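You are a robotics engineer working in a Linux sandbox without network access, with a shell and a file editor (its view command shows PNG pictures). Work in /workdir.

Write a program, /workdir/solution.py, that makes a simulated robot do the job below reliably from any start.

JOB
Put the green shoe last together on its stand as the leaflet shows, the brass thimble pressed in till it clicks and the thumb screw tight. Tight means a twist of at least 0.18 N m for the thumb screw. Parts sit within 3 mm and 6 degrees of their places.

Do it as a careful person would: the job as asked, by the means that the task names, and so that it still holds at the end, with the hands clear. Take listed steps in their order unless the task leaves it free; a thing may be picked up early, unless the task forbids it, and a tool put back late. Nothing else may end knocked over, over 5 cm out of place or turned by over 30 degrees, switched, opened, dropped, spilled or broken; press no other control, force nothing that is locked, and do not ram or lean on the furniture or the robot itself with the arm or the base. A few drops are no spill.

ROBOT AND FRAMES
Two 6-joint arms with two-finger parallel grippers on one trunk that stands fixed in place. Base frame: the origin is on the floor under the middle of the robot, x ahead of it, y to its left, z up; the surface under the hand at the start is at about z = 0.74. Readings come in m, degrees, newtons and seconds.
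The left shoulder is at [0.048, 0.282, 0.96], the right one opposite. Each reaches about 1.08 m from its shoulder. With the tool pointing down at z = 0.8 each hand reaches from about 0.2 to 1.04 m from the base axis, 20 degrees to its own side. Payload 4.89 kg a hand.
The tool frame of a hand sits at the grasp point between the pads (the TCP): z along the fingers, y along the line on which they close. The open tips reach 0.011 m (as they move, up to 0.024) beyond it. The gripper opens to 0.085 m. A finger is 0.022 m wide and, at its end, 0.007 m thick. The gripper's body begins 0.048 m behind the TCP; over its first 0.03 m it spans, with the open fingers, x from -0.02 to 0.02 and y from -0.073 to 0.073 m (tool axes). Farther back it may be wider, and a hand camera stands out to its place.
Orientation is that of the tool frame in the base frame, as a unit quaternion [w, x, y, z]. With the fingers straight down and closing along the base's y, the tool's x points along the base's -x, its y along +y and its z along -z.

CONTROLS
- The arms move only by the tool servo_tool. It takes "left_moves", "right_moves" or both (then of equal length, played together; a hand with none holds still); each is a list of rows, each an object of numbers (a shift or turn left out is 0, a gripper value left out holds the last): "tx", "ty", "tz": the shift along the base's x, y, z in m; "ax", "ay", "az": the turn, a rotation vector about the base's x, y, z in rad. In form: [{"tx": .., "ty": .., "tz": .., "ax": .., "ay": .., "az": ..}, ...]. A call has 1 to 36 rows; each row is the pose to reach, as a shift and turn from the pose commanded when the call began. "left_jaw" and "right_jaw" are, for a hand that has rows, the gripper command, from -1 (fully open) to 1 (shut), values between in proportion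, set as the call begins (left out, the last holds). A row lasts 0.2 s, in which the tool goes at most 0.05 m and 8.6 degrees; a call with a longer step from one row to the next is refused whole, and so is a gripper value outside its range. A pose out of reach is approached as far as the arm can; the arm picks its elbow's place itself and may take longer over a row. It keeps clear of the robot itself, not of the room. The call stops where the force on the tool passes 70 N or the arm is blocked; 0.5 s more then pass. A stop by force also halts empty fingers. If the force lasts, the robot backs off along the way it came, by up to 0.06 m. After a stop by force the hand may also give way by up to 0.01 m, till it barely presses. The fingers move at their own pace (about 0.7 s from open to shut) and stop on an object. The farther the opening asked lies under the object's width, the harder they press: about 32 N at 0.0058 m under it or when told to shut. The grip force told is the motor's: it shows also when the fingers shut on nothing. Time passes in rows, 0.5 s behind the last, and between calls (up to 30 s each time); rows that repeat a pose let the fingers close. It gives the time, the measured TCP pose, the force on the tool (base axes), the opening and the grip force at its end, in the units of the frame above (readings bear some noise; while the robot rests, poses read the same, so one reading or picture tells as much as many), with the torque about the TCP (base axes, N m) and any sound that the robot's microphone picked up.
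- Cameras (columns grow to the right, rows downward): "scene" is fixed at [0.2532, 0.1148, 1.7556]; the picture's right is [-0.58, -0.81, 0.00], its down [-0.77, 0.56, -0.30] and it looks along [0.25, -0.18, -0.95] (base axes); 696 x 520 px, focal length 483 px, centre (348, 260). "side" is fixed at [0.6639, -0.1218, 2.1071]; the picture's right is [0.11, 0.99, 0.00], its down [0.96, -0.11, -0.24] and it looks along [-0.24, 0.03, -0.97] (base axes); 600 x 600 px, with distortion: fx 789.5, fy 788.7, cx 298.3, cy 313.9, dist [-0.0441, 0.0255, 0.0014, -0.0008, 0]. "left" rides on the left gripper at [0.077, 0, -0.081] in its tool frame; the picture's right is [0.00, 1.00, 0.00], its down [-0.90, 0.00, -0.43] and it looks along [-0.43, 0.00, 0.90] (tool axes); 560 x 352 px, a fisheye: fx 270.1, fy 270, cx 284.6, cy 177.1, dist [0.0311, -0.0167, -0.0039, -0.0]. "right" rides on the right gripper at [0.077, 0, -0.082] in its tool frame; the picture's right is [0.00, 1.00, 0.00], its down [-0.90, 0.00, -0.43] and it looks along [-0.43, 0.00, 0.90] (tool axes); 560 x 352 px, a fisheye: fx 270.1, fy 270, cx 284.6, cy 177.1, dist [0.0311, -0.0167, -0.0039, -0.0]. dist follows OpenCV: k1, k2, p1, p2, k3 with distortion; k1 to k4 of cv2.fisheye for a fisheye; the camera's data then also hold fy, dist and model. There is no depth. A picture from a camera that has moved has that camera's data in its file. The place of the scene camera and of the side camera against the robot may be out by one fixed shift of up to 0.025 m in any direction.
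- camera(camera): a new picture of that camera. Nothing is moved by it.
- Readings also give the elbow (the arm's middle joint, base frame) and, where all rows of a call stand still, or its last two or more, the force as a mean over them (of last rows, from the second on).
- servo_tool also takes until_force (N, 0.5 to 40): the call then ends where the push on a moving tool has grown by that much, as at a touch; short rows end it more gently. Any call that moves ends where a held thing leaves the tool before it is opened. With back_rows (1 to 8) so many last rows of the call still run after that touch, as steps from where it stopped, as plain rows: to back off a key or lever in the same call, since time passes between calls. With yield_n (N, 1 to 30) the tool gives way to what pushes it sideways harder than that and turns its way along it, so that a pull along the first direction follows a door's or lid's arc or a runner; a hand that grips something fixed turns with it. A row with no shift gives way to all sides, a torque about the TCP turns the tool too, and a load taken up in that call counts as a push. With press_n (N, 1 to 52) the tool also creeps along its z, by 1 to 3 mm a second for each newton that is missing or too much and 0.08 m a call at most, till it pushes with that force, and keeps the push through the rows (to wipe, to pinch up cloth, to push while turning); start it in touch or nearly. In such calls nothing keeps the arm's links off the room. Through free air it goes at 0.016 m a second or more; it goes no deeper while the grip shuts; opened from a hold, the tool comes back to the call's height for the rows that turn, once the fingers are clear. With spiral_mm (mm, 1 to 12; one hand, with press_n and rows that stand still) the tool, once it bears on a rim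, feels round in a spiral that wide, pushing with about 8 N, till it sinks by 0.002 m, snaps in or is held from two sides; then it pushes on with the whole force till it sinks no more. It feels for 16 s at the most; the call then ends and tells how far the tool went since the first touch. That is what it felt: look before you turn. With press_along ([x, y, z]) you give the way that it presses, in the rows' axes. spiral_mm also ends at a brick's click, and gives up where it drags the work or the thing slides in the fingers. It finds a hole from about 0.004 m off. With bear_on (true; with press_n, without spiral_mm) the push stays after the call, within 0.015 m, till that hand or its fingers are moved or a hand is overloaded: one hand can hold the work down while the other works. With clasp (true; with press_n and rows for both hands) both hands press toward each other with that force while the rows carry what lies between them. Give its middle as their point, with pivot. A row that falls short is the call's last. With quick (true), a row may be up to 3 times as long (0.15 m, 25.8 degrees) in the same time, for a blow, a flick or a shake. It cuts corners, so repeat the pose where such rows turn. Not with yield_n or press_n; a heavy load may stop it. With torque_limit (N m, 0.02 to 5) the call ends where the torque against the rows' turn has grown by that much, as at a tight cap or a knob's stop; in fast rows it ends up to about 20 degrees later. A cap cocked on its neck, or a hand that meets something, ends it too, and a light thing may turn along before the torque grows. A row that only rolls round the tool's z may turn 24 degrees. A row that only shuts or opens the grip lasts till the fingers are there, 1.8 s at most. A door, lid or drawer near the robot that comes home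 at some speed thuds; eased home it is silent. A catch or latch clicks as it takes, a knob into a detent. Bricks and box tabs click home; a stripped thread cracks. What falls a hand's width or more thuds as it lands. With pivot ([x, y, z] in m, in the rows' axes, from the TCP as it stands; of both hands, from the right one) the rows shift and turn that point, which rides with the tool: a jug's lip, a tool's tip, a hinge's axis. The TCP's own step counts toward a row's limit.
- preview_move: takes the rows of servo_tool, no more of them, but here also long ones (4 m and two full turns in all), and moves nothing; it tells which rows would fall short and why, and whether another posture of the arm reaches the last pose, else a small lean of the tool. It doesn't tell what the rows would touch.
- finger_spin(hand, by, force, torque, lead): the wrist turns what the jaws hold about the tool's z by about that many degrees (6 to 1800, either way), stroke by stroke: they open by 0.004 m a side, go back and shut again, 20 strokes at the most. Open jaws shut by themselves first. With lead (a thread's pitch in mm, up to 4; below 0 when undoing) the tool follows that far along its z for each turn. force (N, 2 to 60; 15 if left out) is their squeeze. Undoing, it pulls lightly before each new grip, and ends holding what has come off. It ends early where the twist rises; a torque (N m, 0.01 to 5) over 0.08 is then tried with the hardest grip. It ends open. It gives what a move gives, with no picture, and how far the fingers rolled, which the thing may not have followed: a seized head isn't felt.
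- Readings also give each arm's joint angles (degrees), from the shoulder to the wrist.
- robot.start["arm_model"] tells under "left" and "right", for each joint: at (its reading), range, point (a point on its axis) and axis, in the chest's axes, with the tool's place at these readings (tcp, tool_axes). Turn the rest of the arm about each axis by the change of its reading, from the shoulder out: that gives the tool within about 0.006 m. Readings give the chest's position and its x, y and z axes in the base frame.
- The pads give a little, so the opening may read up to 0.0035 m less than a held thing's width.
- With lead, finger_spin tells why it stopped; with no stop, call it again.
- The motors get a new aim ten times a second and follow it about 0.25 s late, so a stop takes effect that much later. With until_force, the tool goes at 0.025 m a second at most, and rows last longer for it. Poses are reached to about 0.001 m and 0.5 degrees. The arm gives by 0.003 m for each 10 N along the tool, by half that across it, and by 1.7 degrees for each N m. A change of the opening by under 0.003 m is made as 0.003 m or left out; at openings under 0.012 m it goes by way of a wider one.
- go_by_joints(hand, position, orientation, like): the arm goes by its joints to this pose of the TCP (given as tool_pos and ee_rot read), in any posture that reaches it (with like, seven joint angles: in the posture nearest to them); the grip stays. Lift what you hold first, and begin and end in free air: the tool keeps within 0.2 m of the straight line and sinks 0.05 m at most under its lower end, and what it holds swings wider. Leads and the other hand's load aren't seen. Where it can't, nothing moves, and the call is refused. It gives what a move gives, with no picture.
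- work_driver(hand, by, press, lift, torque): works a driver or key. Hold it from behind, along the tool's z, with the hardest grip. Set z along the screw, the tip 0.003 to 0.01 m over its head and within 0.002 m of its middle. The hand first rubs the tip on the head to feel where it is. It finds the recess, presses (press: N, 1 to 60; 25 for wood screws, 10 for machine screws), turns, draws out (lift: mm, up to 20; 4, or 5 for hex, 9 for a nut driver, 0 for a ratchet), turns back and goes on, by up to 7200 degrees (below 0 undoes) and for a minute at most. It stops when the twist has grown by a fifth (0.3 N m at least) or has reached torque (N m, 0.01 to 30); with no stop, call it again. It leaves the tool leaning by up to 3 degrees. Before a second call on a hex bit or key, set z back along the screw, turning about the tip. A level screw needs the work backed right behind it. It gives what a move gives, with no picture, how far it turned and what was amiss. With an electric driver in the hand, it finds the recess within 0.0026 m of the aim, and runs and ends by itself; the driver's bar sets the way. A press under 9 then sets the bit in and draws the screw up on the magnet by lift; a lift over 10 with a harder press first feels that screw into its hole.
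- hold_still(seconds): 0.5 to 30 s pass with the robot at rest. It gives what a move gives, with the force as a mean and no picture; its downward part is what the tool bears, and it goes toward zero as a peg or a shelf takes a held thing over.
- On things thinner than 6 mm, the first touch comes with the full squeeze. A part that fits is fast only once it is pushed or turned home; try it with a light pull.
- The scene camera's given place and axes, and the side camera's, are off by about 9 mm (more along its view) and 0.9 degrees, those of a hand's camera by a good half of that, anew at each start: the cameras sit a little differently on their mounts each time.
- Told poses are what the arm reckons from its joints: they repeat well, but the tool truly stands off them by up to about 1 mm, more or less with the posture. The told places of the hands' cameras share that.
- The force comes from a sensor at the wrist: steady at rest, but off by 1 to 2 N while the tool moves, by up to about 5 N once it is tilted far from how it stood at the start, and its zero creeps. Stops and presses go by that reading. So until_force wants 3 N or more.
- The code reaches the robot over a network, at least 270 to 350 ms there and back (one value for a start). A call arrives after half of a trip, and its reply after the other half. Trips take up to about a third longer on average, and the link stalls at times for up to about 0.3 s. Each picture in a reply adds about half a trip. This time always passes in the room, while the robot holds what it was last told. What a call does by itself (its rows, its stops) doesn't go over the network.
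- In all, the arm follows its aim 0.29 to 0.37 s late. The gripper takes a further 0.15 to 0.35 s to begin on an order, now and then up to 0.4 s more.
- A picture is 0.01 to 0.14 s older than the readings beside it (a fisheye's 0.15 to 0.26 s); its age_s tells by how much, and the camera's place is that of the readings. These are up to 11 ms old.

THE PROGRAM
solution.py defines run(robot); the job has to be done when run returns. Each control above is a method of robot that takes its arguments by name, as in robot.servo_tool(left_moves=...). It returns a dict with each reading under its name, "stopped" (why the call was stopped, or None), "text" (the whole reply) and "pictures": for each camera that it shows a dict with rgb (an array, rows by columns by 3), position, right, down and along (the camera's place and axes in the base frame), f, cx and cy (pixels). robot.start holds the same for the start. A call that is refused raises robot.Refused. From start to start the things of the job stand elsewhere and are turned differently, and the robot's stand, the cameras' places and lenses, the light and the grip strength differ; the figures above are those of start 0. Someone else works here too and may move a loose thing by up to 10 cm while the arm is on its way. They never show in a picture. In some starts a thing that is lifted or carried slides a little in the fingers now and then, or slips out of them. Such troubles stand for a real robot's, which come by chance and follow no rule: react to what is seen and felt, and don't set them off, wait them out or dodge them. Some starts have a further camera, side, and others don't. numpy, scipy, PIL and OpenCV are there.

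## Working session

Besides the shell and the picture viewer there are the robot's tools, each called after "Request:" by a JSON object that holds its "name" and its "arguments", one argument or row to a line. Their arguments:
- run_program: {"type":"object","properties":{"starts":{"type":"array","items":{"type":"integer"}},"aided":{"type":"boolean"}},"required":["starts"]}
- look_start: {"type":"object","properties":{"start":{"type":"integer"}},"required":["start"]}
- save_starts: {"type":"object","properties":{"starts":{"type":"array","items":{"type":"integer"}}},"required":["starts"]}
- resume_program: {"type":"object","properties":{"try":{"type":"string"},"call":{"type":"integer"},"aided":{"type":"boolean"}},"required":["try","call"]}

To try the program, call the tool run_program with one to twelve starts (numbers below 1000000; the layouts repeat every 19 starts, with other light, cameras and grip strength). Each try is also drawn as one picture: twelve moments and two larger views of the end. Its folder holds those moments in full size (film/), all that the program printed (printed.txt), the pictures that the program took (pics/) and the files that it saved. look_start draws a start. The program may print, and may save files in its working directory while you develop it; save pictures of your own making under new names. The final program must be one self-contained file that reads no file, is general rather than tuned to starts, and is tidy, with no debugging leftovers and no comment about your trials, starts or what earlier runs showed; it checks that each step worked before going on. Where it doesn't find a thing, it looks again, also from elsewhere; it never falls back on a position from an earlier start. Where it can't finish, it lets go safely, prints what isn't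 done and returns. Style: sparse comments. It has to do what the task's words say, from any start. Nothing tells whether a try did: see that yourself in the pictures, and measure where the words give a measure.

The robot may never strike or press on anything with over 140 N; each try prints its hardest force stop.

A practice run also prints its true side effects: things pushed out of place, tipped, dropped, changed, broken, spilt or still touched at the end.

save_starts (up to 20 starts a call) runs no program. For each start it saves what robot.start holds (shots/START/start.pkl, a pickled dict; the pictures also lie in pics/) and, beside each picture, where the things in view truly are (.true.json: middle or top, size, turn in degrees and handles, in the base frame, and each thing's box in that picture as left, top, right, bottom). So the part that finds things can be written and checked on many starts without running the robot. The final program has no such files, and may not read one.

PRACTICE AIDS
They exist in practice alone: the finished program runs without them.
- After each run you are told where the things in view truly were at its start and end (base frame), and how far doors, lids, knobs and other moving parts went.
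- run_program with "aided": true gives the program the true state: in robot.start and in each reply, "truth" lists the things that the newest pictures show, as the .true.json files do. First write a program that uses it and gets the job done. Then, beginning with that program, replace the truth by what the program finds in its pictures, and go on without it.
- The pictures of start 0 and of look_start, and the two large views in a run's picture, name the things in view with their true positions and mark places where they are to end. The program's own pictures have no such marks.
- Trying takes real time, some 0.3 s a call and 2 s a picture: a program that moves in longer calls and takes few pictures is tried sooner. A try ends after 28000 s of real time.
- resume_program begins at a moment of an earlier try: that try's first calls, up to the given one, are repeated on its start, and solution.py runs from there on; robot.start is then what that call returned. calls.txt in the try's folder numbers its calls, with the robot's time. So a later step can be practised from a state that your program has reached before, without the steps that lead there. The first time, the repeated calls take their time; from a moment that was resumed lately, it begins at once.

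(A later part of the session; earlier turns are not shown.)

```bash
cd /workdir/dev; cat src/c_vision.py
```

```text
# ---------------------------------------------------------------- vision

class Camera:
    """What is learnt about the hand camera during the job."""

    def __init__(self):
        self.mount = np.eye(4)
        self.table_colour = np.ones(3, np.float32)


class View:
    def __init__(self, camera, picture, hand, gap):
        u, _, vt = np.linalg.svd(np.c_[picture["right"], picture["down"], picture["along"]])
        self.camera, self.hand, self.gap = camera, hand, gap
        self.told = frame(picture["position"], u @ vt)
        self.rgb = np.asarray(picture["rgb"])
        self.focal = np.array([picture["f"], picture["fy"]])
        self.centre = np.array([picture["cx"], picture["cy"]])
        self.lens = np.r_[np.array(picture["dist"])[3::-1], 1]

    @property
    def pose(self):
        return self.told @ self.camera.mount

    def project(self, points):
        local = carry(inv(self.pose), points)
        radius = np.hypot(local[..., 0], local[..., 1]) + 1e-12
        angle = np.minimum(np.arctan2(radius, local[..., 2]), 1.4)
        return local[..., :2] * (angle * np.polyval(self.lens, angle ** 2) / radius)[..., None] * self.focal + self.centre

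    def cover(self, pieces, grow=0):
        return fill(self.project(pieces), self.rgb.shape[:2], grow)

    @cached_property
    def usable(self):
        """Pixels inside the lens's circle that the hand doesn't hide."""
        rows, columns = np.indices(self.rgb.shape[:2])
        inside = np.hypot(columns - self.centre[0], rows - self.centre[1]) < 0.98 * self.focal[0]
        palm = box((-0.02, 0.016), (-0.025, 0.025), (-0.078, -0.052))
        hidden = self.cover(carry(self.hand, [*finger_boxes(self.gap), palm]), 2)
        return cv2.erode((inside & ~hidden).astype(np.uint8), np.ones((7, 7)), borderValue=0).astype(np.float32)

    @cached_property
    def channels(self):
        """Colour measures that are near 0 on the table, in light and in shade."""
        red, green, blue = np.moveaxis(self.rgb / self.camera.table_colour, 2, 0)
        light = (red + green + blue) / 3
        cool = (blue - 0.6 * red - 0.4 * green) / (light + 0.4)
        greenness = (green - 0.7 * red - 0.3 * blue) / (light + 0.4)
        steel = np.clip(cool, -0.03, 0.2)
        around = cv2.medianBlur(np.uint8(1000 * cv2.blur(steel, (5, 5)) + 30.5), 91) / np.float32(1000) - 0.03
        return {"light": np.log(light + 0.15), "dark": -light, "green": greenness, "cool": cool,
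                "brass": (np.minimum(red, green) - blue) / (light + 0.4),
                "steel": steel - np.clip(around, -0.01, 0.03) - np.maximum(greenness - 0.1, 0),
                "slate": cool / (light + 0.3) - np.maximum(greenness - 0.05, 0)}

    def likeness(self, colour):
        """From 0 to 1, how much each pixel looks like that colour."""
        smooth = {name: cv2.GaussianBlur(self.channels[name], (0, 0), 1.0)
                  for name in (("cool", "green") if colour == "table" else (colour,))}
        if colour == "table":
            return np.clip(2 - np.hypot(smooth["cool"] / 0.03, smooth["green"] / 0.025), 0, 1)
        low, high = COLOUR_RANGE[colour]
        like = np.clip((smooth[colour] - low) / (high - low), 0, 1)
        if colour == "steel":
            size = round(0.012 * self.focal[0] / max(self.pose[2, 3] - TABLE_Z, 0.1))
            patches = np.uint8(cv2.GaussianBlur(like, (0, 0), 2) > 0.25)
            bulk = cv2.dilate(cv2.erode(patches, disc(size)), disc(2 * size)) & cv2.dilate(patches, disc(2))
            like *= 1 - bulk
        return like

    def overhead(self, image, grid):
        """The image on a grid of points, and where it is known."""
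        u, v = np.moveaxis(self.project(grid).astype(np.float32), 2, 0)
        return cv2.remap(image, u, v, cv2.INTER_LINEAR), cv2.remap(self.usable, u, v, cv2.INTER_NEAREST)


COLOUR_RANGE = {"green": (0.06, 0.16), "brass": (0.2, 0.35), "steel": (0.015, 0.075), "slate": (0.04, 0.1)}
EDGE_STRENGTH = {"green": 0.012, "brass": 0.025, "steel": 0.007, "slate": 0.008, "dark": 0.015}


def fill(polygons, size, grow=0):
    mask = np.zeros(size, np.uint8)
    for points in polygons:
        cv2.fillConvexPoly(mask, cv2.convexHull(np.round(points * 16).astype(np.int32)), 1, shift=4)
    return cv2.dilate(mask, disc(grow)) > 0


def disc(radius):
    return cv2.getStructuringElement(cv2.MORPH_ELLIPSE, (2 * radius + 1,) * 2)


def sample(image, pixels):
    return map_coordinates(image, [pixels[..., 1], pixels[..., 0]], order=1, mode="nearest")


def plane_grid(centre, half, pitch):
    x, y = np.meshgrid(*(np.arange(-h, h + pitch / 2, pitch) for h in np.broadcast_to(half, 2)), indexing="ij")
    return np.stack([x, y, 0 * x], 2) + centre


def mirror_face(shape, pose, eye):
    """The flat face of the screw's head that the eye sees, and what stands before it. It looks like the table."""
    if shape is not SCREW:
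        return [], []
    *shaft, head = carry(pose, shape.pieces)
    return ([head[20:]], []) if (eye - head[10]) @ pose[:3, 2] > 0 else ([head[:20]], shaft)


def sweep(shape, views, centre, radius):
    """Poses of a resting shape near centre, each with its overlap with the shape's colour, best first."""
    extent = norm(carry(shape.rest, shape.pieces), axis=2).max()
    pitch = extent / 24
    margin = round(0.018 / pitch) + 1
    half = 36 + margin
    grid = plane_grid(centre, radius + half * pitch, pitch)
    maps = [view.overhead(view.likeness(shape.colour), grid) for view in views]

    def cast(pieces, eye):
        shadows = (eye + (piece - eye) * (centre[2] - eye[2]) / np.minimum(piece[:, 2:] - eye[2], -0.01) for piece in pieces)
        return fill([(shadow - centre)[:, 1::-1] / pitch + half for shadow in shadows], (2 * half + 1,) * 2)

    def total(image, mask):
        return cv2.matchTemplate(image, np.float32(mask), cv2.TM_CCORR)

    matches = []
    for yaw in range(0, 360, 10):
        pose, shared, either = shape.resting(centre, yaw), 0, 1
        for view, (like, known) in zip(views, maps):
            eye = view.pose[:3, 3]
            face, front = mirror_face(shape, pose, eye)
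            inside = cast(carry(pose, shape.pieces), eye) & ~cast(face, eye) | cast(front, eye)
            ring = cv2.dilate(np.uint8(inside), disc(margin)) - cv2.dilate(np.uint8(inside), disc(1))
            shared += total(like * known, inside)
            either += np.maximum(total(known, inside), 0.7 * inside.sum()) + total(like * known, ring)
        score = shared / either
        i, j = np.unravel_index(score.argmax(), score.shape)
        matches.append((score[i, j], shape.resting(grid[i + half, j + half], yaw)))
    scores = np.array([score for score, _ in matches])
    peaks = (scores >= np.roll(scores, 1)) & (scores >= np.roll(scores, -1))
    return [matches[k] for k in np.argsort(-scores) if peaks[k]]


def outline(view, shape, pose, beside=()):
    """Points of the shape on its visible outline, with the outward normals in the picture."""
    placed = carry(pose, shape.pieces)
    points, normals = [], []
    for piece, corners in zip(shape.pieces, view.project(placed)):
        a = cv2.convexHull(corners.astype(np.float32), returnPoints=False)[:, 0]
        for i, j in zip(a, np.roll(a, -1)):
            step = corners[j] - corners[i]
            length = np.hypot(*step)
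            count = max(1, round(length / 3)) if length > 1 else 0
            points += [piece[i] + (piece[j] - piece[i]) * (k + 0.5) / count for k in range(count)]
            normals += [(step[1] / length, -step[0] / length)] * count if count else []
    points, normals = np.reshape(points, (-1, 3)), np.reshape(normals, (-1, 2))
    pixels = view.project(carry(pose, points))
    covered = view.cover(placed)
    for other, other_pose in beside:
        covered |= view.cover(carry(other_pose, other.pieces), 3)
    for face in mirror_face(shape, pose, view.pose[:3, 3])[0]:
        covered |= view.cover([face], 3)
    keep = (sample(covered.astype(np.float32), pixels + 2 * normals) < 0.3) & (sample(view.usable, pixels) > 0.9)
    if shape.unsure:
        keep &= ~np.all((points / MM > shape.unsure[0]) & (points / MM < shape.unsure[1]), axis=1)
    return points[keep], normals[keep]


def hole_rims(view, shape, pose, beside=()):
    plugged = any(other is PLUGS.get(shape) for other, _ in beside)
    points = np.reshape([circle(radius, centre) for radius, centre in shape.holes if not plugged], (-1, 20, 3))
    pixels = view.project(carry(pose, points))
    step = np.roll(pixels, -1, 1) - np.roll(pixels, 1, 1)
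    normals = step[..., ::-1] * (1, -1) / norm(step, axis=2, keepdims=True)
    normals *= np.sign(np.sum(normals * (pixels - pixels.mean(1, keepdims=True)), 2, keepdims=True))
    keep = sample(view.usable, pixels) > 0.9
    return points[keep], normals[keep]


def strongest(image, pixels, normals, window, order):
    """Along each normal, the place and strength of the best falling edge (order 1) or bright line (order 2)."""
    offsets = np.arange(-window - 3, window + 3.01, 0.5)
    line = pixels[:, None] + normals[:, None] * offsets[:, None]
    across = (normals[:, ::-1] * (-1, 1))[:, None]
    profile = sum(sample(image, line + side * across) for side in (-1.2, 0, 1.2)) / 3
    response = -2 * gaussian_filter1d(profile, 2, axis=1, order=order)[:, 5:-5]
    rows, best = np.arange(len(pixels)), response[:, 1:-1].argmax(1) + 1
    before, peak, after = (response[rows, best + k] for k in (-1, 0, 1))
    fine = (before - after) / (2 * (before - 2 * peak + after) - 1e-9)
    found = pixels + normals * (offsets[5:-5][best] + 0.5 * np.clip(fine, -1, 1))[:, None]
    return found, peak * (np.abs(fine) <= 0.5)


def fit(shape, views, pose, spread, pivot=None, windows=(8, 5, 3, 2, 2), beside=()):
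    """Refines a pose on the outline and hole rims. spread: expected error in mm and degrees about the pivot.

    Returns the pose and the share of the outline and rims that lies on an edge.
    """
    pivot = frame(carry(pose, shape.pieces.mean((0, 1)))) if pivot is None else pivot
    spread = np.array(spread) * np.repeat([MM, DEG], 3)

    def moved(x):
        return pivot @ nudge(x * spread) @ inv(pivot) @ pose

    def misses(x, marks):
        now = moved(x)
        return np.concatenate([np.sum((view.project(carry(now, points)) - found) * normals, 1)
                               for view, points, normals, found in marks])

    x = np.zeros(6)
    for window in windows:
        marks, totals, now = [], [], moved(x)
        for view in views:
            for source, colour in ((outline, shape.colour), (hole_rims, "dark")):
                points, normals = source(view, shape, now, beside)
                found, strength = strongest(view.channels[colour], view.project(carry(now, points)), normals, window, 1)
                good = strength > EDGE_STRENGTH[colour]
                marks.append((view, points[good], normals[good], found[good]))
                totals.append(len(points))
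        trust = np.repeat([0.5, 2] * len(views), [len(mark[1]) for mark in marks])
        for _ in range(3):
            miss = misses(x, marks)
            slope = np.array([(misses(x + 1e-3 * unit, marks) - miss) * 1e3 for unit in np.eye(6)])
            weight = trust / (1 + (miss / (0.3 * window)) ** 2)
            x = x - np.linalg.solve(slope * weight @ slope.T + np.eye(6), slope * weight @ miss + x)
    return moved(x), trust @ (np.abs(misses(x, marks)) < 1) / max(np.dot([0.5, 2] * len(views), totals), 15)


ON_TOP = (10, 10, 0.5, 0.3, 0.3, 10)


def locate(shape, views, centre, radius):
    """Finds a resting shape near centre. Returns its pose and how sure that is, from 0 to 1."""
    matches = sweep(shape, views, centre, radius)
    if norm(shape.spot(matches[0][1]) - centre) > 0.02:
        matches = sweep(shape, views, shape.spot(matches[0][1]), 0.02)
    fits = [(*fit(shape, views, pose, ON_TOP), score) for score, pose in matches[:4] if score > matches[0][0] - 0.2]
    pose, share, score = max(fits or [(matches[0][1], 0, 0)], key=lambda f: f[1] + f[2])
    return pose, min(share, score)


def fit_white_line(views, stand, calibrate=False, windows=(10, 6, 4, 3, 2, 2)):
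    """Refines the stand's pose, and if asked the camera's mount, on the stand's white line."""
    camera, (points, tangents) = views[0].camera, white_line()
    mount = camera.mount
    spread = np.r_[[20 * MM] * 2, 0.5 * MM, [0.2 * DEG] * 2, 10 * DEG, [8 * MM] * 3, [1 * DEG] * 3][:12 if calibrate else 6]

    def placed(x):
        if calibrate:
            camera.mount = mount @ nudge((x * spread)[6:])
        return stand @ nudge((x * spread)[:6])

    def misses(x):
        now = carry(placed(x), points)
        return np.concatenate([np.sum((view.project(now[good]) - found) * normals, 1)
                               for view, good, normals, found in marks] + [0.3 * x])

    x = np.zeros(len(spread))
    for window in windows:
        marks, total, now = [], 0, placed(x)
        for view in views:
            pixels = view.project(carry(now, points))
            step = view.project(carry(now, points + MM * tangents)) - pixels
            normals = step[:, ::-1] * (1, -1) / norm(step, axis=1, keepdims=True)
            found, strength = strongest(view.channels["light"], pixels, normals, window, 2)
            seen = sample(view.usable, pixels) > 0.9
            good = seen & (strength > 0.02)
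            marks.append((view, good, normals[good], found[good]))
            total += seen.sum()
        x = least_squares(misses, x, loss="cauchy", f_scale=0.2 * window, max_nfev=12).x
    share = np.sum(np.abs(misses(x)[:-len(x)]) < 0.7) / max(total, 60)
    return placed(x), share


def candidates(shape, views, region, count):
    """Places in the region that have the shape's colour from all sides and bare table around them."""
    centre, half = region
    pitch = 0.003
    grid = plane_grid(np.r_[centre, TABLE_Z + 0.008], half, pitch)
    like, bare = (overhead_mean(views, colour, grid) for colour in (shape.colour, "table"))
    size = norm(carry(shape.rest, shape.pieces)[..., :2], axis=2).max() / pitch
    like = like ** 2
    score = cv2.GaussianBlur(like, (0, 0), size / 3) - 0.8 * cv2.GaussianBlur(like, (0, 0), size)
    score *= cv2.GaussianBlur(bare, (0, 0), size + 3) > 0.2
    peaks = np.argwhere((score >= cv2.dilate(score, disc(int(size / 2)))) & (score > 0.02))
    return [np.r_[grid[i, j, :2], TABLE_Z] for i, j in sorted(peaks, key=lambda p: -score[tuple(p)])[:count]]


def overhead_mean(views, colour, grid):
    """Likeness on the grid, with most weight on the views that look straight down on each point."""
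    total, weights = 0, 1e-6
    for view in views:
        like, known = view.overhead(view.likeness(colour), grid)
        rays = view.pose[:3, 3] - grid
        weight = known * (rays[..., 2] / norm(rays, axis=2)) ** 8
        total, weights = total + weight * like, weights + weight
    return (total / weights).astype(np.float32)


def bare_table(views, grid, without=None):
    """Where on the grid some view sees the table's top, or the one thing that is left out."""
    bare = 0
    for view in views:
        like = view.likeness("table")
        if without:
            like[view.cover(carry(without[1], without[0].pieces), 4)] = 1
        bare = np.maximum(bare, np.prod(view.overhead(like, grid), 0))
    return cv2.medianBlur(np.uint8(bare > 0.5), 3)


def on_grid(values, grid):
    """The values as a function of points."""
    pitch = grid[1, 0, 0] - grid[0, 0, 0]
    return lambda points: sample(values, (points - grid[0, 0])[..., 1::-1] / pitch)


def table_grid(pitch):
    return plane_grid(np.r_[WORK_AREA[0], TABLE_Z], WORK_AREA[1], pitch)


def table_edges(views):
    """The x of the table's front edge and the y of its right end, where the wall stands."""
    grid = table_grid(0.004)
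    bare, xs, ys = bare_table(views, grid), grid[:, 0, 0], grid[0, :, 1]
    across, along = bare[:, np.abs(ys + 0.18) < 0.38].mean(1), bare[np.abs(xs - 0.52) < 0.16].mean(0)
    return xs[(across < 0.4) & (xs < 0.36)].max(initial=xs[0]), ys[(along < 0.4) & (ys < -0.55)].max(initial=ys[0])


def room_map(views, without=None):
    """Distance from points of the table to the nearest thing on it."""
    grid = table_grid(0.004)
    return on_grid(0.004 * cv2.distanceTransform(bare_table(views, grid, without), cv2.DIST_L2, 5), grid)


def leaflet_depth(views, stand, points):
    """How far points lie behind the face of a leaflet: these are the wide things that reach to the table's back."""
    grid = table_grid(0.004)
    things = (cv2.morphologyEx(bare_table(views, grid), cv2.MORPH_OPEN, disc(1)) == 0) & (grid[..., 0] > stand[0, 3] + 0.07)
    _, labels = cv2.connectedComponents(np.uint8(things))
    border = np.r_[labels[-1], labels[grid[:, 0, 0] > stand[0, 3] + 0.17, -1]]
    foot = grey_closing(np.where(things & np.isin(labels, border), grid[..., 0], 1).min(0), 30)
    return points[..., 0] - np.interp(points[..., 1], grid[0, :, 1], foot) - LEAFLET_LEAN * (points[..., 2] - TABLE_Z)


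def best_views(views, point, count):
    seeing = [view for view in views if sample(view.usable, view.project(point[None]))[0] > 0.9]
    return sorted(seeing, key=lambda view: norm(view.pose[:2, 3] - point[:2]))[:count]


def bare_around(shape, views, pose):
    """Share of bare table around a shape, in the view that shows most of it."""
    shares = []
    for view in views:
        pieces, size = carry(pose, shape.pieces), 0.012 * view.focal[0] / norm((view.pose - pose)[:3, 3])
        ring = view.cover(pieces, round(1.4 * size)) & ~view.cover(pieces, round(0.4 * size)) & (view.usable > 0)
        shares.append(view.likeness("table")[ring].sum() / max(ring.sum(), 50))
    return max(shares)


def search(shape, views, region):
    """Poses at which the shape may rest in the region, the likeliest first."""
    found = []
    for place in candidates(shape, views, region, 16 if shape is SCREW else 6):
        near = best_views(views, place, 3)
        if near:
            score, pose = sweep(shape, near, place, 0.05 if shape is STAND else 0.025)[0]
            found.append((score * (bare_around(shape, near, pose) if shape is SCREW else 1), pose))
    return [(score, pose) for score, pose in sorted(found, key=lambda f: -f[0]) if score > 0.1]


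def table_colour(views, region):
    """The commonest hue in the region, at its usual brightness."""
    grid = plane_grid(np.r_[region[0], TABLE_Z], region[1], 0.004)
    seen = [view.overhead(cv2.blur(view.rgb.astype(np.float32), (3, 3)), grid) for view in views]
    colours = np.concatenate([rgb[known > 0] for rgb, known in seen]) + 1
    hues = np.log(colours[:, ::2] / colours[:, 1:2])
    counts, *edges = np.histogram2d(*hues.T, bins=100, range=[(-1, 1)] * 2)
    peak = np.unravel_index(cv2.GaussianBlur(counts, (0, 0), 1).argmax(), counts.shape)
    near = norm(hues - [edge[k] + 0.01 for edge, k in zip(edges, peak)], axis=1) < 0.06
    return (np.exp(np.insert(np.median(hues[near], 0), 1, 0)) * np.median(colours[near, 1])).astype(np.float32)
```

```bash
cd /workdir/dev; cat src/d_astray.py src/e_grasp.py src/f_arm.py
```

```text
# ---------------------------------------------------------------- things that lie anyhow

def unexplained(view, shape, beside):
    """Pixels of the shape's colour that belong to none of the things beside it."""
    fresh = (view.likeness(shape.colour) > 0.5) & (view.usable > 0)
    for other, pose in beside:
        if other.colour == shape.colour:
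            fresh &= ~view.cover(carry(pose, other.pieces), 3)
    return cv2.morphologyEx(np.uint8(fresh), cv2.MORPH_OPEN, disc(1))


def stray_points(shape, views, near, spread, beside):
    """Points about near that most views show in the shape's colour, the likeliest first."""
    pitch, size = 0.004, np.ptp(shape.skin, axis=0).min()
    masks, layers = [np.float32(unexplained(view, shape, beside)) for view in views], []
    heights = TABLE_Z + np.arange(0.01, 0.1, 0.008)
    for z in heights:
        grid = plane_grid((*near[:2], z), 2 * spread, pitch)
        like, known = np.sum([view.overhead(mask, grid) for view, mask in zip(views, masks)], 0)
        layers.append(cv2.GaussianBlur((like / np.maximum(known, 3)) ** 2, (0, 0), size / pitch / 3))
    score = np.max(layers, 0) / (1 + np.sum((grid - near)[..., :2] ** 2, 2) / spread ** 2)
    peaks = np.argwhere((score >= cv2.dilate(score, disc(8))) & (score > 0.003))
    return [np.r_[grid[i, j, :2], heights[np.argmax(layers, 0)[i, j]]] for i, j in sorted(peaks, key=lambda p: -score[tuple(p)])]


def locate_stray(shape, views, centre, beside, hints=()):
    """Finds a shape in any attitude near centre by climbing from many trial poses. Returns the pose and how sure it is."""
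    random = np.random.default_rng(0)
    points, clues = shape.skin[:130] - shape.middle, []
    for view in views:
        inside = cv2.morphologyEx(np.uint8(view.likeness(shape.colour) > 0.5), cv2.MORPH_CLOSE, disc(4))
        outside = np.minimum(cv2.distanceTransform(np.uint8((inside == 0) & (view.usable > 0)), cv2.DIST_L2, 3), 15)
        _, blobs = cv2.connectedComponents(unexplained(view, shape, beside))
        pixels = np.argwhere((blobs > 0) & (cv2.erode(inside, disc(1)) == 0))[:, ::-1]
        apart = norm(pixels - view.project(centre), axis=1) * norm(view.pose[:3, 3] - centre) / view.focal[0]
        labels = blobs[pixels[:, 1], pixels[:, 0]]
        size = norm(points, axis=1).max()
        pixels = pixels[np.isin(labels, labels[apart < 0.9 * size]) & (apart < 1.5 * size)]
        clues.append((view, outside, np.float32(random.permutation(pixels)[:24])))

    def cost(turns, shifts):
        placed = np.einsum("nij,pj->npi", turns.as_matrix(), points) + shifts[:, None]
        total = np.maximum(TABLE_Z - placed[..., 2].min(1), 0) / MM
        for view, outside, marks in clues:
            pixels = np.float32(view.project(placed))
            total += 3 * cv2.remap(outside, pixels[..., 0], pixels[..., 1], cv2.INTER_LINEAR).mean(1)
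            squares = (marks ** 2).sum(1) - 2 * pixels @ marks.T + (pixels ** 2).sum(2)[..., None]
            total += np.sqrt(squares.min(1).clip(4, 400)).sum(1) / 24
        return total

    turns = Rotation.from_quat(random.normal(size=(900, 4)))
    shifts = np.tile(centre, (900, 1))
    for count, rounds, shake in ((900, 8, 8), (300, 14, 5), (100, 25, 3), (40, 40, 1.5)):
        costs = cost(turns, shifts)
        best = np.argsort(costs)[:count]
        turns, shifts, costs = turns[best], shifts[best], costs[best]
        for _ in range(rounds):
            step = random.normal(size=(count, 6)) * shake * np.repeat([0.7 * MM, 1.6 * DEG], 3)
            trial = cost(Rotation.from_rotvec(step[:, 3:]) * turns, shifts + step[:, :3])
            step[trial >= costs] = 0
            turns, shifts, costs = Rotation.from_rotvec(step[:, 3:]) * turns, shifts + step[:, :3], np.minimum(costs, trial)

    starts = list(hints)
    for k in np.argsort(costs):
        pose = frame(shifts[k], turns[k].as_matrix()) @ frame(-shape.middle)
        if len(starts) < 8 and all(norm(difference(pose, other)[3:]) > 15 * DEG for other in starts):
            starts.append(pose)
    fits = [fit(shape, views, pose, (4, 4, 4, 8, 8, 8), None, (8, 6, 4, 3, 2, 2), beside) for pose in starts]
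    costs = cost(Rotation.from_matrix([pose[:3, :3] for pose, _ in fits]), np.array([carry(pose, shape.middle) for pose, _ in fits]))
    return fits[np.argmax([share - 0.03 * loss for (_, share), loss in zip(fits, costs)])]


# ---------------------------------------------------------------- grasps that put a thing right

STAND_PINS = np.array([(-37, 13, 16), (40.5, 5.5, 16), (-45.5, 80, 16), (36.5, 80, 16)]) * MM
# Lines along which a green part can be pinched: a point in mm, an axis and the drawback.
PINCHES = {FOREPART: [((4, -14, 18), 0, 15), ((-1, 29, 11), 0, 0)],
           HEEL: [((0, -64, 22), 0, 0), ((0, -70, 47), 1, 4), ((0, -62, 30), 2, 8)],
           INSTEP: [((4, -12, 41), 0, 0), ((3, -2, 39), 1, 4)]}
WRIST = np.array([0, 0, -0.242])


def hand_points(gap):
    """Points on the fingers, the gripper's body, its camera and the wrist."""
    tip, side = reach(gap), gap / 2
    half = np.r_[box(np.linspace(-0.011, 0.011, 5), (side, side + 0.008), (tip, tip - 0.009)),
                 box((-0.011, 0, 0.011), (side, side + 0.016), (tip - 0.02, tip - 0.03)),
                 box((-0.02, 0, 0.02), (side + 0.002, side + 0.03), (tip - 0.04,)),
                 box((-0.02, 0.02), (0.02, 0.045 + 0.66 * side), (-0.05, -0.075)),
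                 box((-0.04, 0.04), (0.01, 0.05), (-0.09, -0.14, -0.2)),
                 box((0.06, 0.1), (0.025,), (-0.075, -0.11))]
    return np.r_[half, half * (1, -1, 1)]


def wrist_is_clear(hand):
    """The room's wall is on the right: the wrist may lean that way only while it is far from it."""
    return carry(hand, WRIST)[1] > min(hand[1, 3] - 0.01, -0.39)


def off_stand(stand, points):
    return (np.abs(carry(inv(stand), points)[..., :2]) - (0.06, 0.13)).max(-1)


def height_map(shape, pose, views, stand, beside, leaflet):
    """Height of whatever surrounds the shape; unknown things count as tall as the parts block, unless it lies on them."""
    pitch, low = 0.0015, carry(pose, shape.skin)[:, 2].min()
    grid = plane_grid(shape.spot(pose), 0.2, pitch)
    slab = off_stand(stand, grid)
    aloft = low > TABLE_Z + 0.008 and off_stand(stand, shape.spot(pose)) > 0
    bare = bare_table(views, grid, (shape, pose))
    before_edge = np.maximum.accumulate(bare.mean(1))[:, None] < 0.2
    heights = np.where(bare | before_edge | (slab < 0.008), TABLE_Z, low if aloft else 0.785)
    heights[slab < 0] = stand[2, 3]
    heights = np.maximum(heights, TABLE_Z + leaflet(grid) / LEAFLET_LEAN)
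    bumps = [(carry(stand, STAND_PINS), 0.005), *((carry(place, other.skin), 0.003) for other, place in beside)]
    for points, radius in bumps:
        for point in points:
            near = np.abs(grid - point)[..., :2].max(2) < radius
            heights[near] = np.maximum(heights[near], point[2])
    return [on_grid(cv2.dilate(np.float32(heights), disc(margin)), grid) for margin in (0, 2, 5)]


def crowding(hand, width, heights):
    """Drawback of a grasp for touching what surrounds the thing, or for coming near it."""
    points = carry(hand, np.r_[hand_points(width), hand_points(min(width + 0.011, 0.085))])
    hits = np.array([np.maximum(height(points) + 0.001 - points[:, 2], 0) for height in heights]) / MM
    return np.dot((20, 3, 1), np.sqrt(hits.clip(0, 10).sum(1)))


def pinches(shape, pose):
    """Point, closing direction and drawback of each way to pinch the shape."""
    if shape in PINCHES:
        return [(carry(pose, np.array(point) * MM), pose[:3, axis], drawback) for point, axis, drawback in PINCHES[shape]]
    head, yaw = carry(pose, shape.pieces[-1].mean(0)), heading(pose[:3, 2])
    ways = [(head, turn, abs(turn) / 4) for turn in (0, -20, 20, -40, 40)]
    ways += [(carry(pose, -0.015 * UP), 0, 12), (carry(pose, shape.middle), 90, 15 if shape is THIMBLE else 40)]
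    return [(point, about("z", yaw + turn)[:3, 1], drawback) for point, turn, drawback in ways]


class Laying:
    """The attitudes in which the hand can put things down in a lane."""

    def __init__(self, lane):
        self.lane, hands = lane, []
        for yaw, pitch, roll in box(range(-135, 136, 15), range(-55, 41, 5), range(-30, 31, 10)):
            hand = tool(lane[:3, 3], yaw, pitch) @ about("x", roll)
            lean = -hand[:3, 2] @ lane[:3, :3]
            if lean[2] > np.cos(15 * DEG) or lean[2] > 0.55 and abs(heading(lean)) < 35:
                hands.append(hand[:3, :3])
        self.hands = np.array(hands)
        self.tilts = np.arccos(np.clip(-self.hands[:, 2, 2], -1, 1)) / DEG

    def best(self, shape, grip, gap):
        """The hand pose that lays the held shape most nearly as it should lie, and its drawback."""
        wanted = (self.lane @ shape.rest)[:3, 2]
        astray = np.arccos(np.clip(wanted @ self.hands @ grip[:3, 2], -1, 1)) / DEG
        low = (self.hands[:, 2] @ carry(grip, shape.skin[:80]).T).min(1)
        fall = np.maximum(low + 0.001 - (self.hands[:, 2] @ hand_points(gap).T).min(1), 0)
        drawback = astray + 0.2 * self.tilts + 3 * fall / MM
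        k = drawback.argmin()
        spot = carry(self.lane, (0.03 * (shape in PINCHES), 0, 0)) - self.hands[k] @ carry(grip, shape.middle)
        return frame((*spot[:2], TABLE_Z - low[k] + fall[k]), self.hands[k]), drawback[k]


def grasps(shape, pose, heights, laying):
    """Drawback, hand pose and width of the grasps from which the shape can be laid as it should lie, best first."""
    skin, found = carry(pose, shape.skin), []
    for point, axis, drawback in pinches(shape, pose):
        if abs(axis[2]) > 0.65:
            continue
        for sign, pitch, depth, shift in box((1, -1), range(-45, 46, 15), (0.004, 0.007, 0.01), (0, -0.007, 0.007)):
            tips = (level(point, heading(sign * axis) - 90) @ about("x", np.arcsin(sign * axis[2]) / DEG)
                    @ about("y", 180 - pitch) @ frame((shift, 0, depth)))
            local = carry(inv(tips), skin)
            across = local[(np.abs(local[:, 0]) < 0.013) & (local[:, 2] < 0.002), 1]
            width = np.ptp(across)
            if width > 0.082 or local[np.abs(local[:, 0]) < 0.022, 2].min() < -0.044 - reach(width):
                continue
            hand = tips @ frame((0, across.min() + width / 2, -reach(width)))
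            if abs(wrist_turn(hand)) > 140 or not wrist_is_clear(hand):
                continue
            tilt = np.arccos(np.clip(-hand[2, 2], -1, 1)) / DEG
            found.append((drawback + crowding(hand, width, heights) + 0.3 * tilt + (abs(shift) - depth) / MM, hand, width))
    found = [(cost + laying.best(shape, inv(hand) @ pose, width)[1], hand, width) for cost, hand, width in found]
    return sorted(found, key=lambda f: f[0])

# ---------------------------------------------------------------- the arm

class Trouble(Exception):
    """A step didn't work out."""


class Arm:
    def __init__(self, robot, side):
        self.robot, self.side, self.reply = robot, side, robot.start

    def reading(self, name):
        return self.reply[f"{self.side}_{name}"]

    @property
    def pose(self):
        return frame(self.reading("tool_pos"), Rotation.from_quat(np.roll(self.reading("ee_rot"), -1)).as_matrix())

    @property
    def gap(self):
        return self.reading("finger_gap")

    @property
    def empty(self):
        return self.gap < 0.002 or "left the tool" in (self.reply["stopped"] or "")

    def path(self, start, end, step=0.04, turn=7.5):
        """Even steps from start to end, turning the way that the wrist has room for."""
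        yaws = [bearing(pose) + wrist_turn(pose) for pose in (start, end)]
        first, last = (about("z", -yaw) @ frame(rotation=pose[:3, :3]) for yaw, pose in zip(yaws, (start, end)))
        lean, shift = difference(last, first)[3:], (end - start)[:3, 3]
        count = int(max(norm(shift) / step, np.hypot(yaws[1] - yaws[0], norm(lean) / DEG) / turn)) + 1
        return [level(start[:3, 3] + share * shift, yaws[0] + share * (yaws[1] - yaws[0]))
                @ nudge(np.r_[0, 0, 0, share * lean]) @ first for share in np.arange(1, count + 1) / count]

    def rows(self, poses):
        steps = np.array([difference(pose, self.pose) for pose in poses])
        for last, turn in zip(steps[:, 3:], steps[1:, 3:]):
            if norm(turn - last) > np.pi:
                turn *= 1 - 2 * np.pi / norm(turn)
        return {f"{self.side}_moves": [dict(zip(("tx", "ty", "tz", "ax", "ay", "az"), step)) for step in steps.tolist()]}

    def follow(self, poses, gap=None, **options):
        """Plays the poses; True if nothing stopped the hand."""
        if gap is not None:
            options[f"{self.side}_jaw"] = float(np.clip(1 - 2 * gap / 0.085, -1, 1))
        while poses:
            count = 1
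            while count < min(len(poses), 36) and norm(difference(poses[count], self.pose)[3:]) < 130 * DEG:
                count += 1
            self.reply = self.robot.servo_tool(**self.rows(poses[:count]), **options)
            if self.reply["stopped"]:
                return False
            poses = poses[count:]
            if poses and norm(difference(poses[0], self.pose)[:3]) > 0.048:
                poses = self.path(self.pose, poses[0])[:-1] + poses
        return True

    def move(self, *targets, gap=None, step=0.04, turn=7.5):
        """A move through free air."""
        for aims in (targets, targets[-1:]):
            poses = [pose for a, b in zip([self.pose, *aims], aims) for pose in self.path(a, b, step, turn)]
            if not self.follow(poses + [aims[-1]] * 2, gap):
                raise Trouble(f"the hand was stopped: {self.reply['stopped']}")
            miss = difference(aims[-1], self.pose)
            if norm(miss[:3]) < 0.003 and norm(miss[3:]) < 2 * DEG:
                return
        raise Trouble("the hand can't reach its aim")

    def settle(self, target):
        """Takes out what is left of the error after a move."""
        self.move(target, step=0.01)
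        for _ in range(2):
            if norm(difference(target, self.pose)[:3]) > 0.25 * MM:
                self.move(target)

    def feel(self, target, force=6, step=0.004):
        """A guarded move; True if it ended at a touch."""
        return not self.follow(self.path(self.pose, target, step, 2) + [target], until_force=force)

    def jaws(self, gap):
        self.follow([self.pose] * 6, gap)

    def press(self, force, rows=6, **options):
        self.follow([self.pose] * rows, press_n=force, press_along=[0, 0, -1], **options)

    def can_reach(self, *targets):
        rows = self.rows([*self.path(self.pose, targets[0], 0.2, 45), *targets[1:]])
        return "short" not in self.robot.preview_move(**rows)["text"]
```

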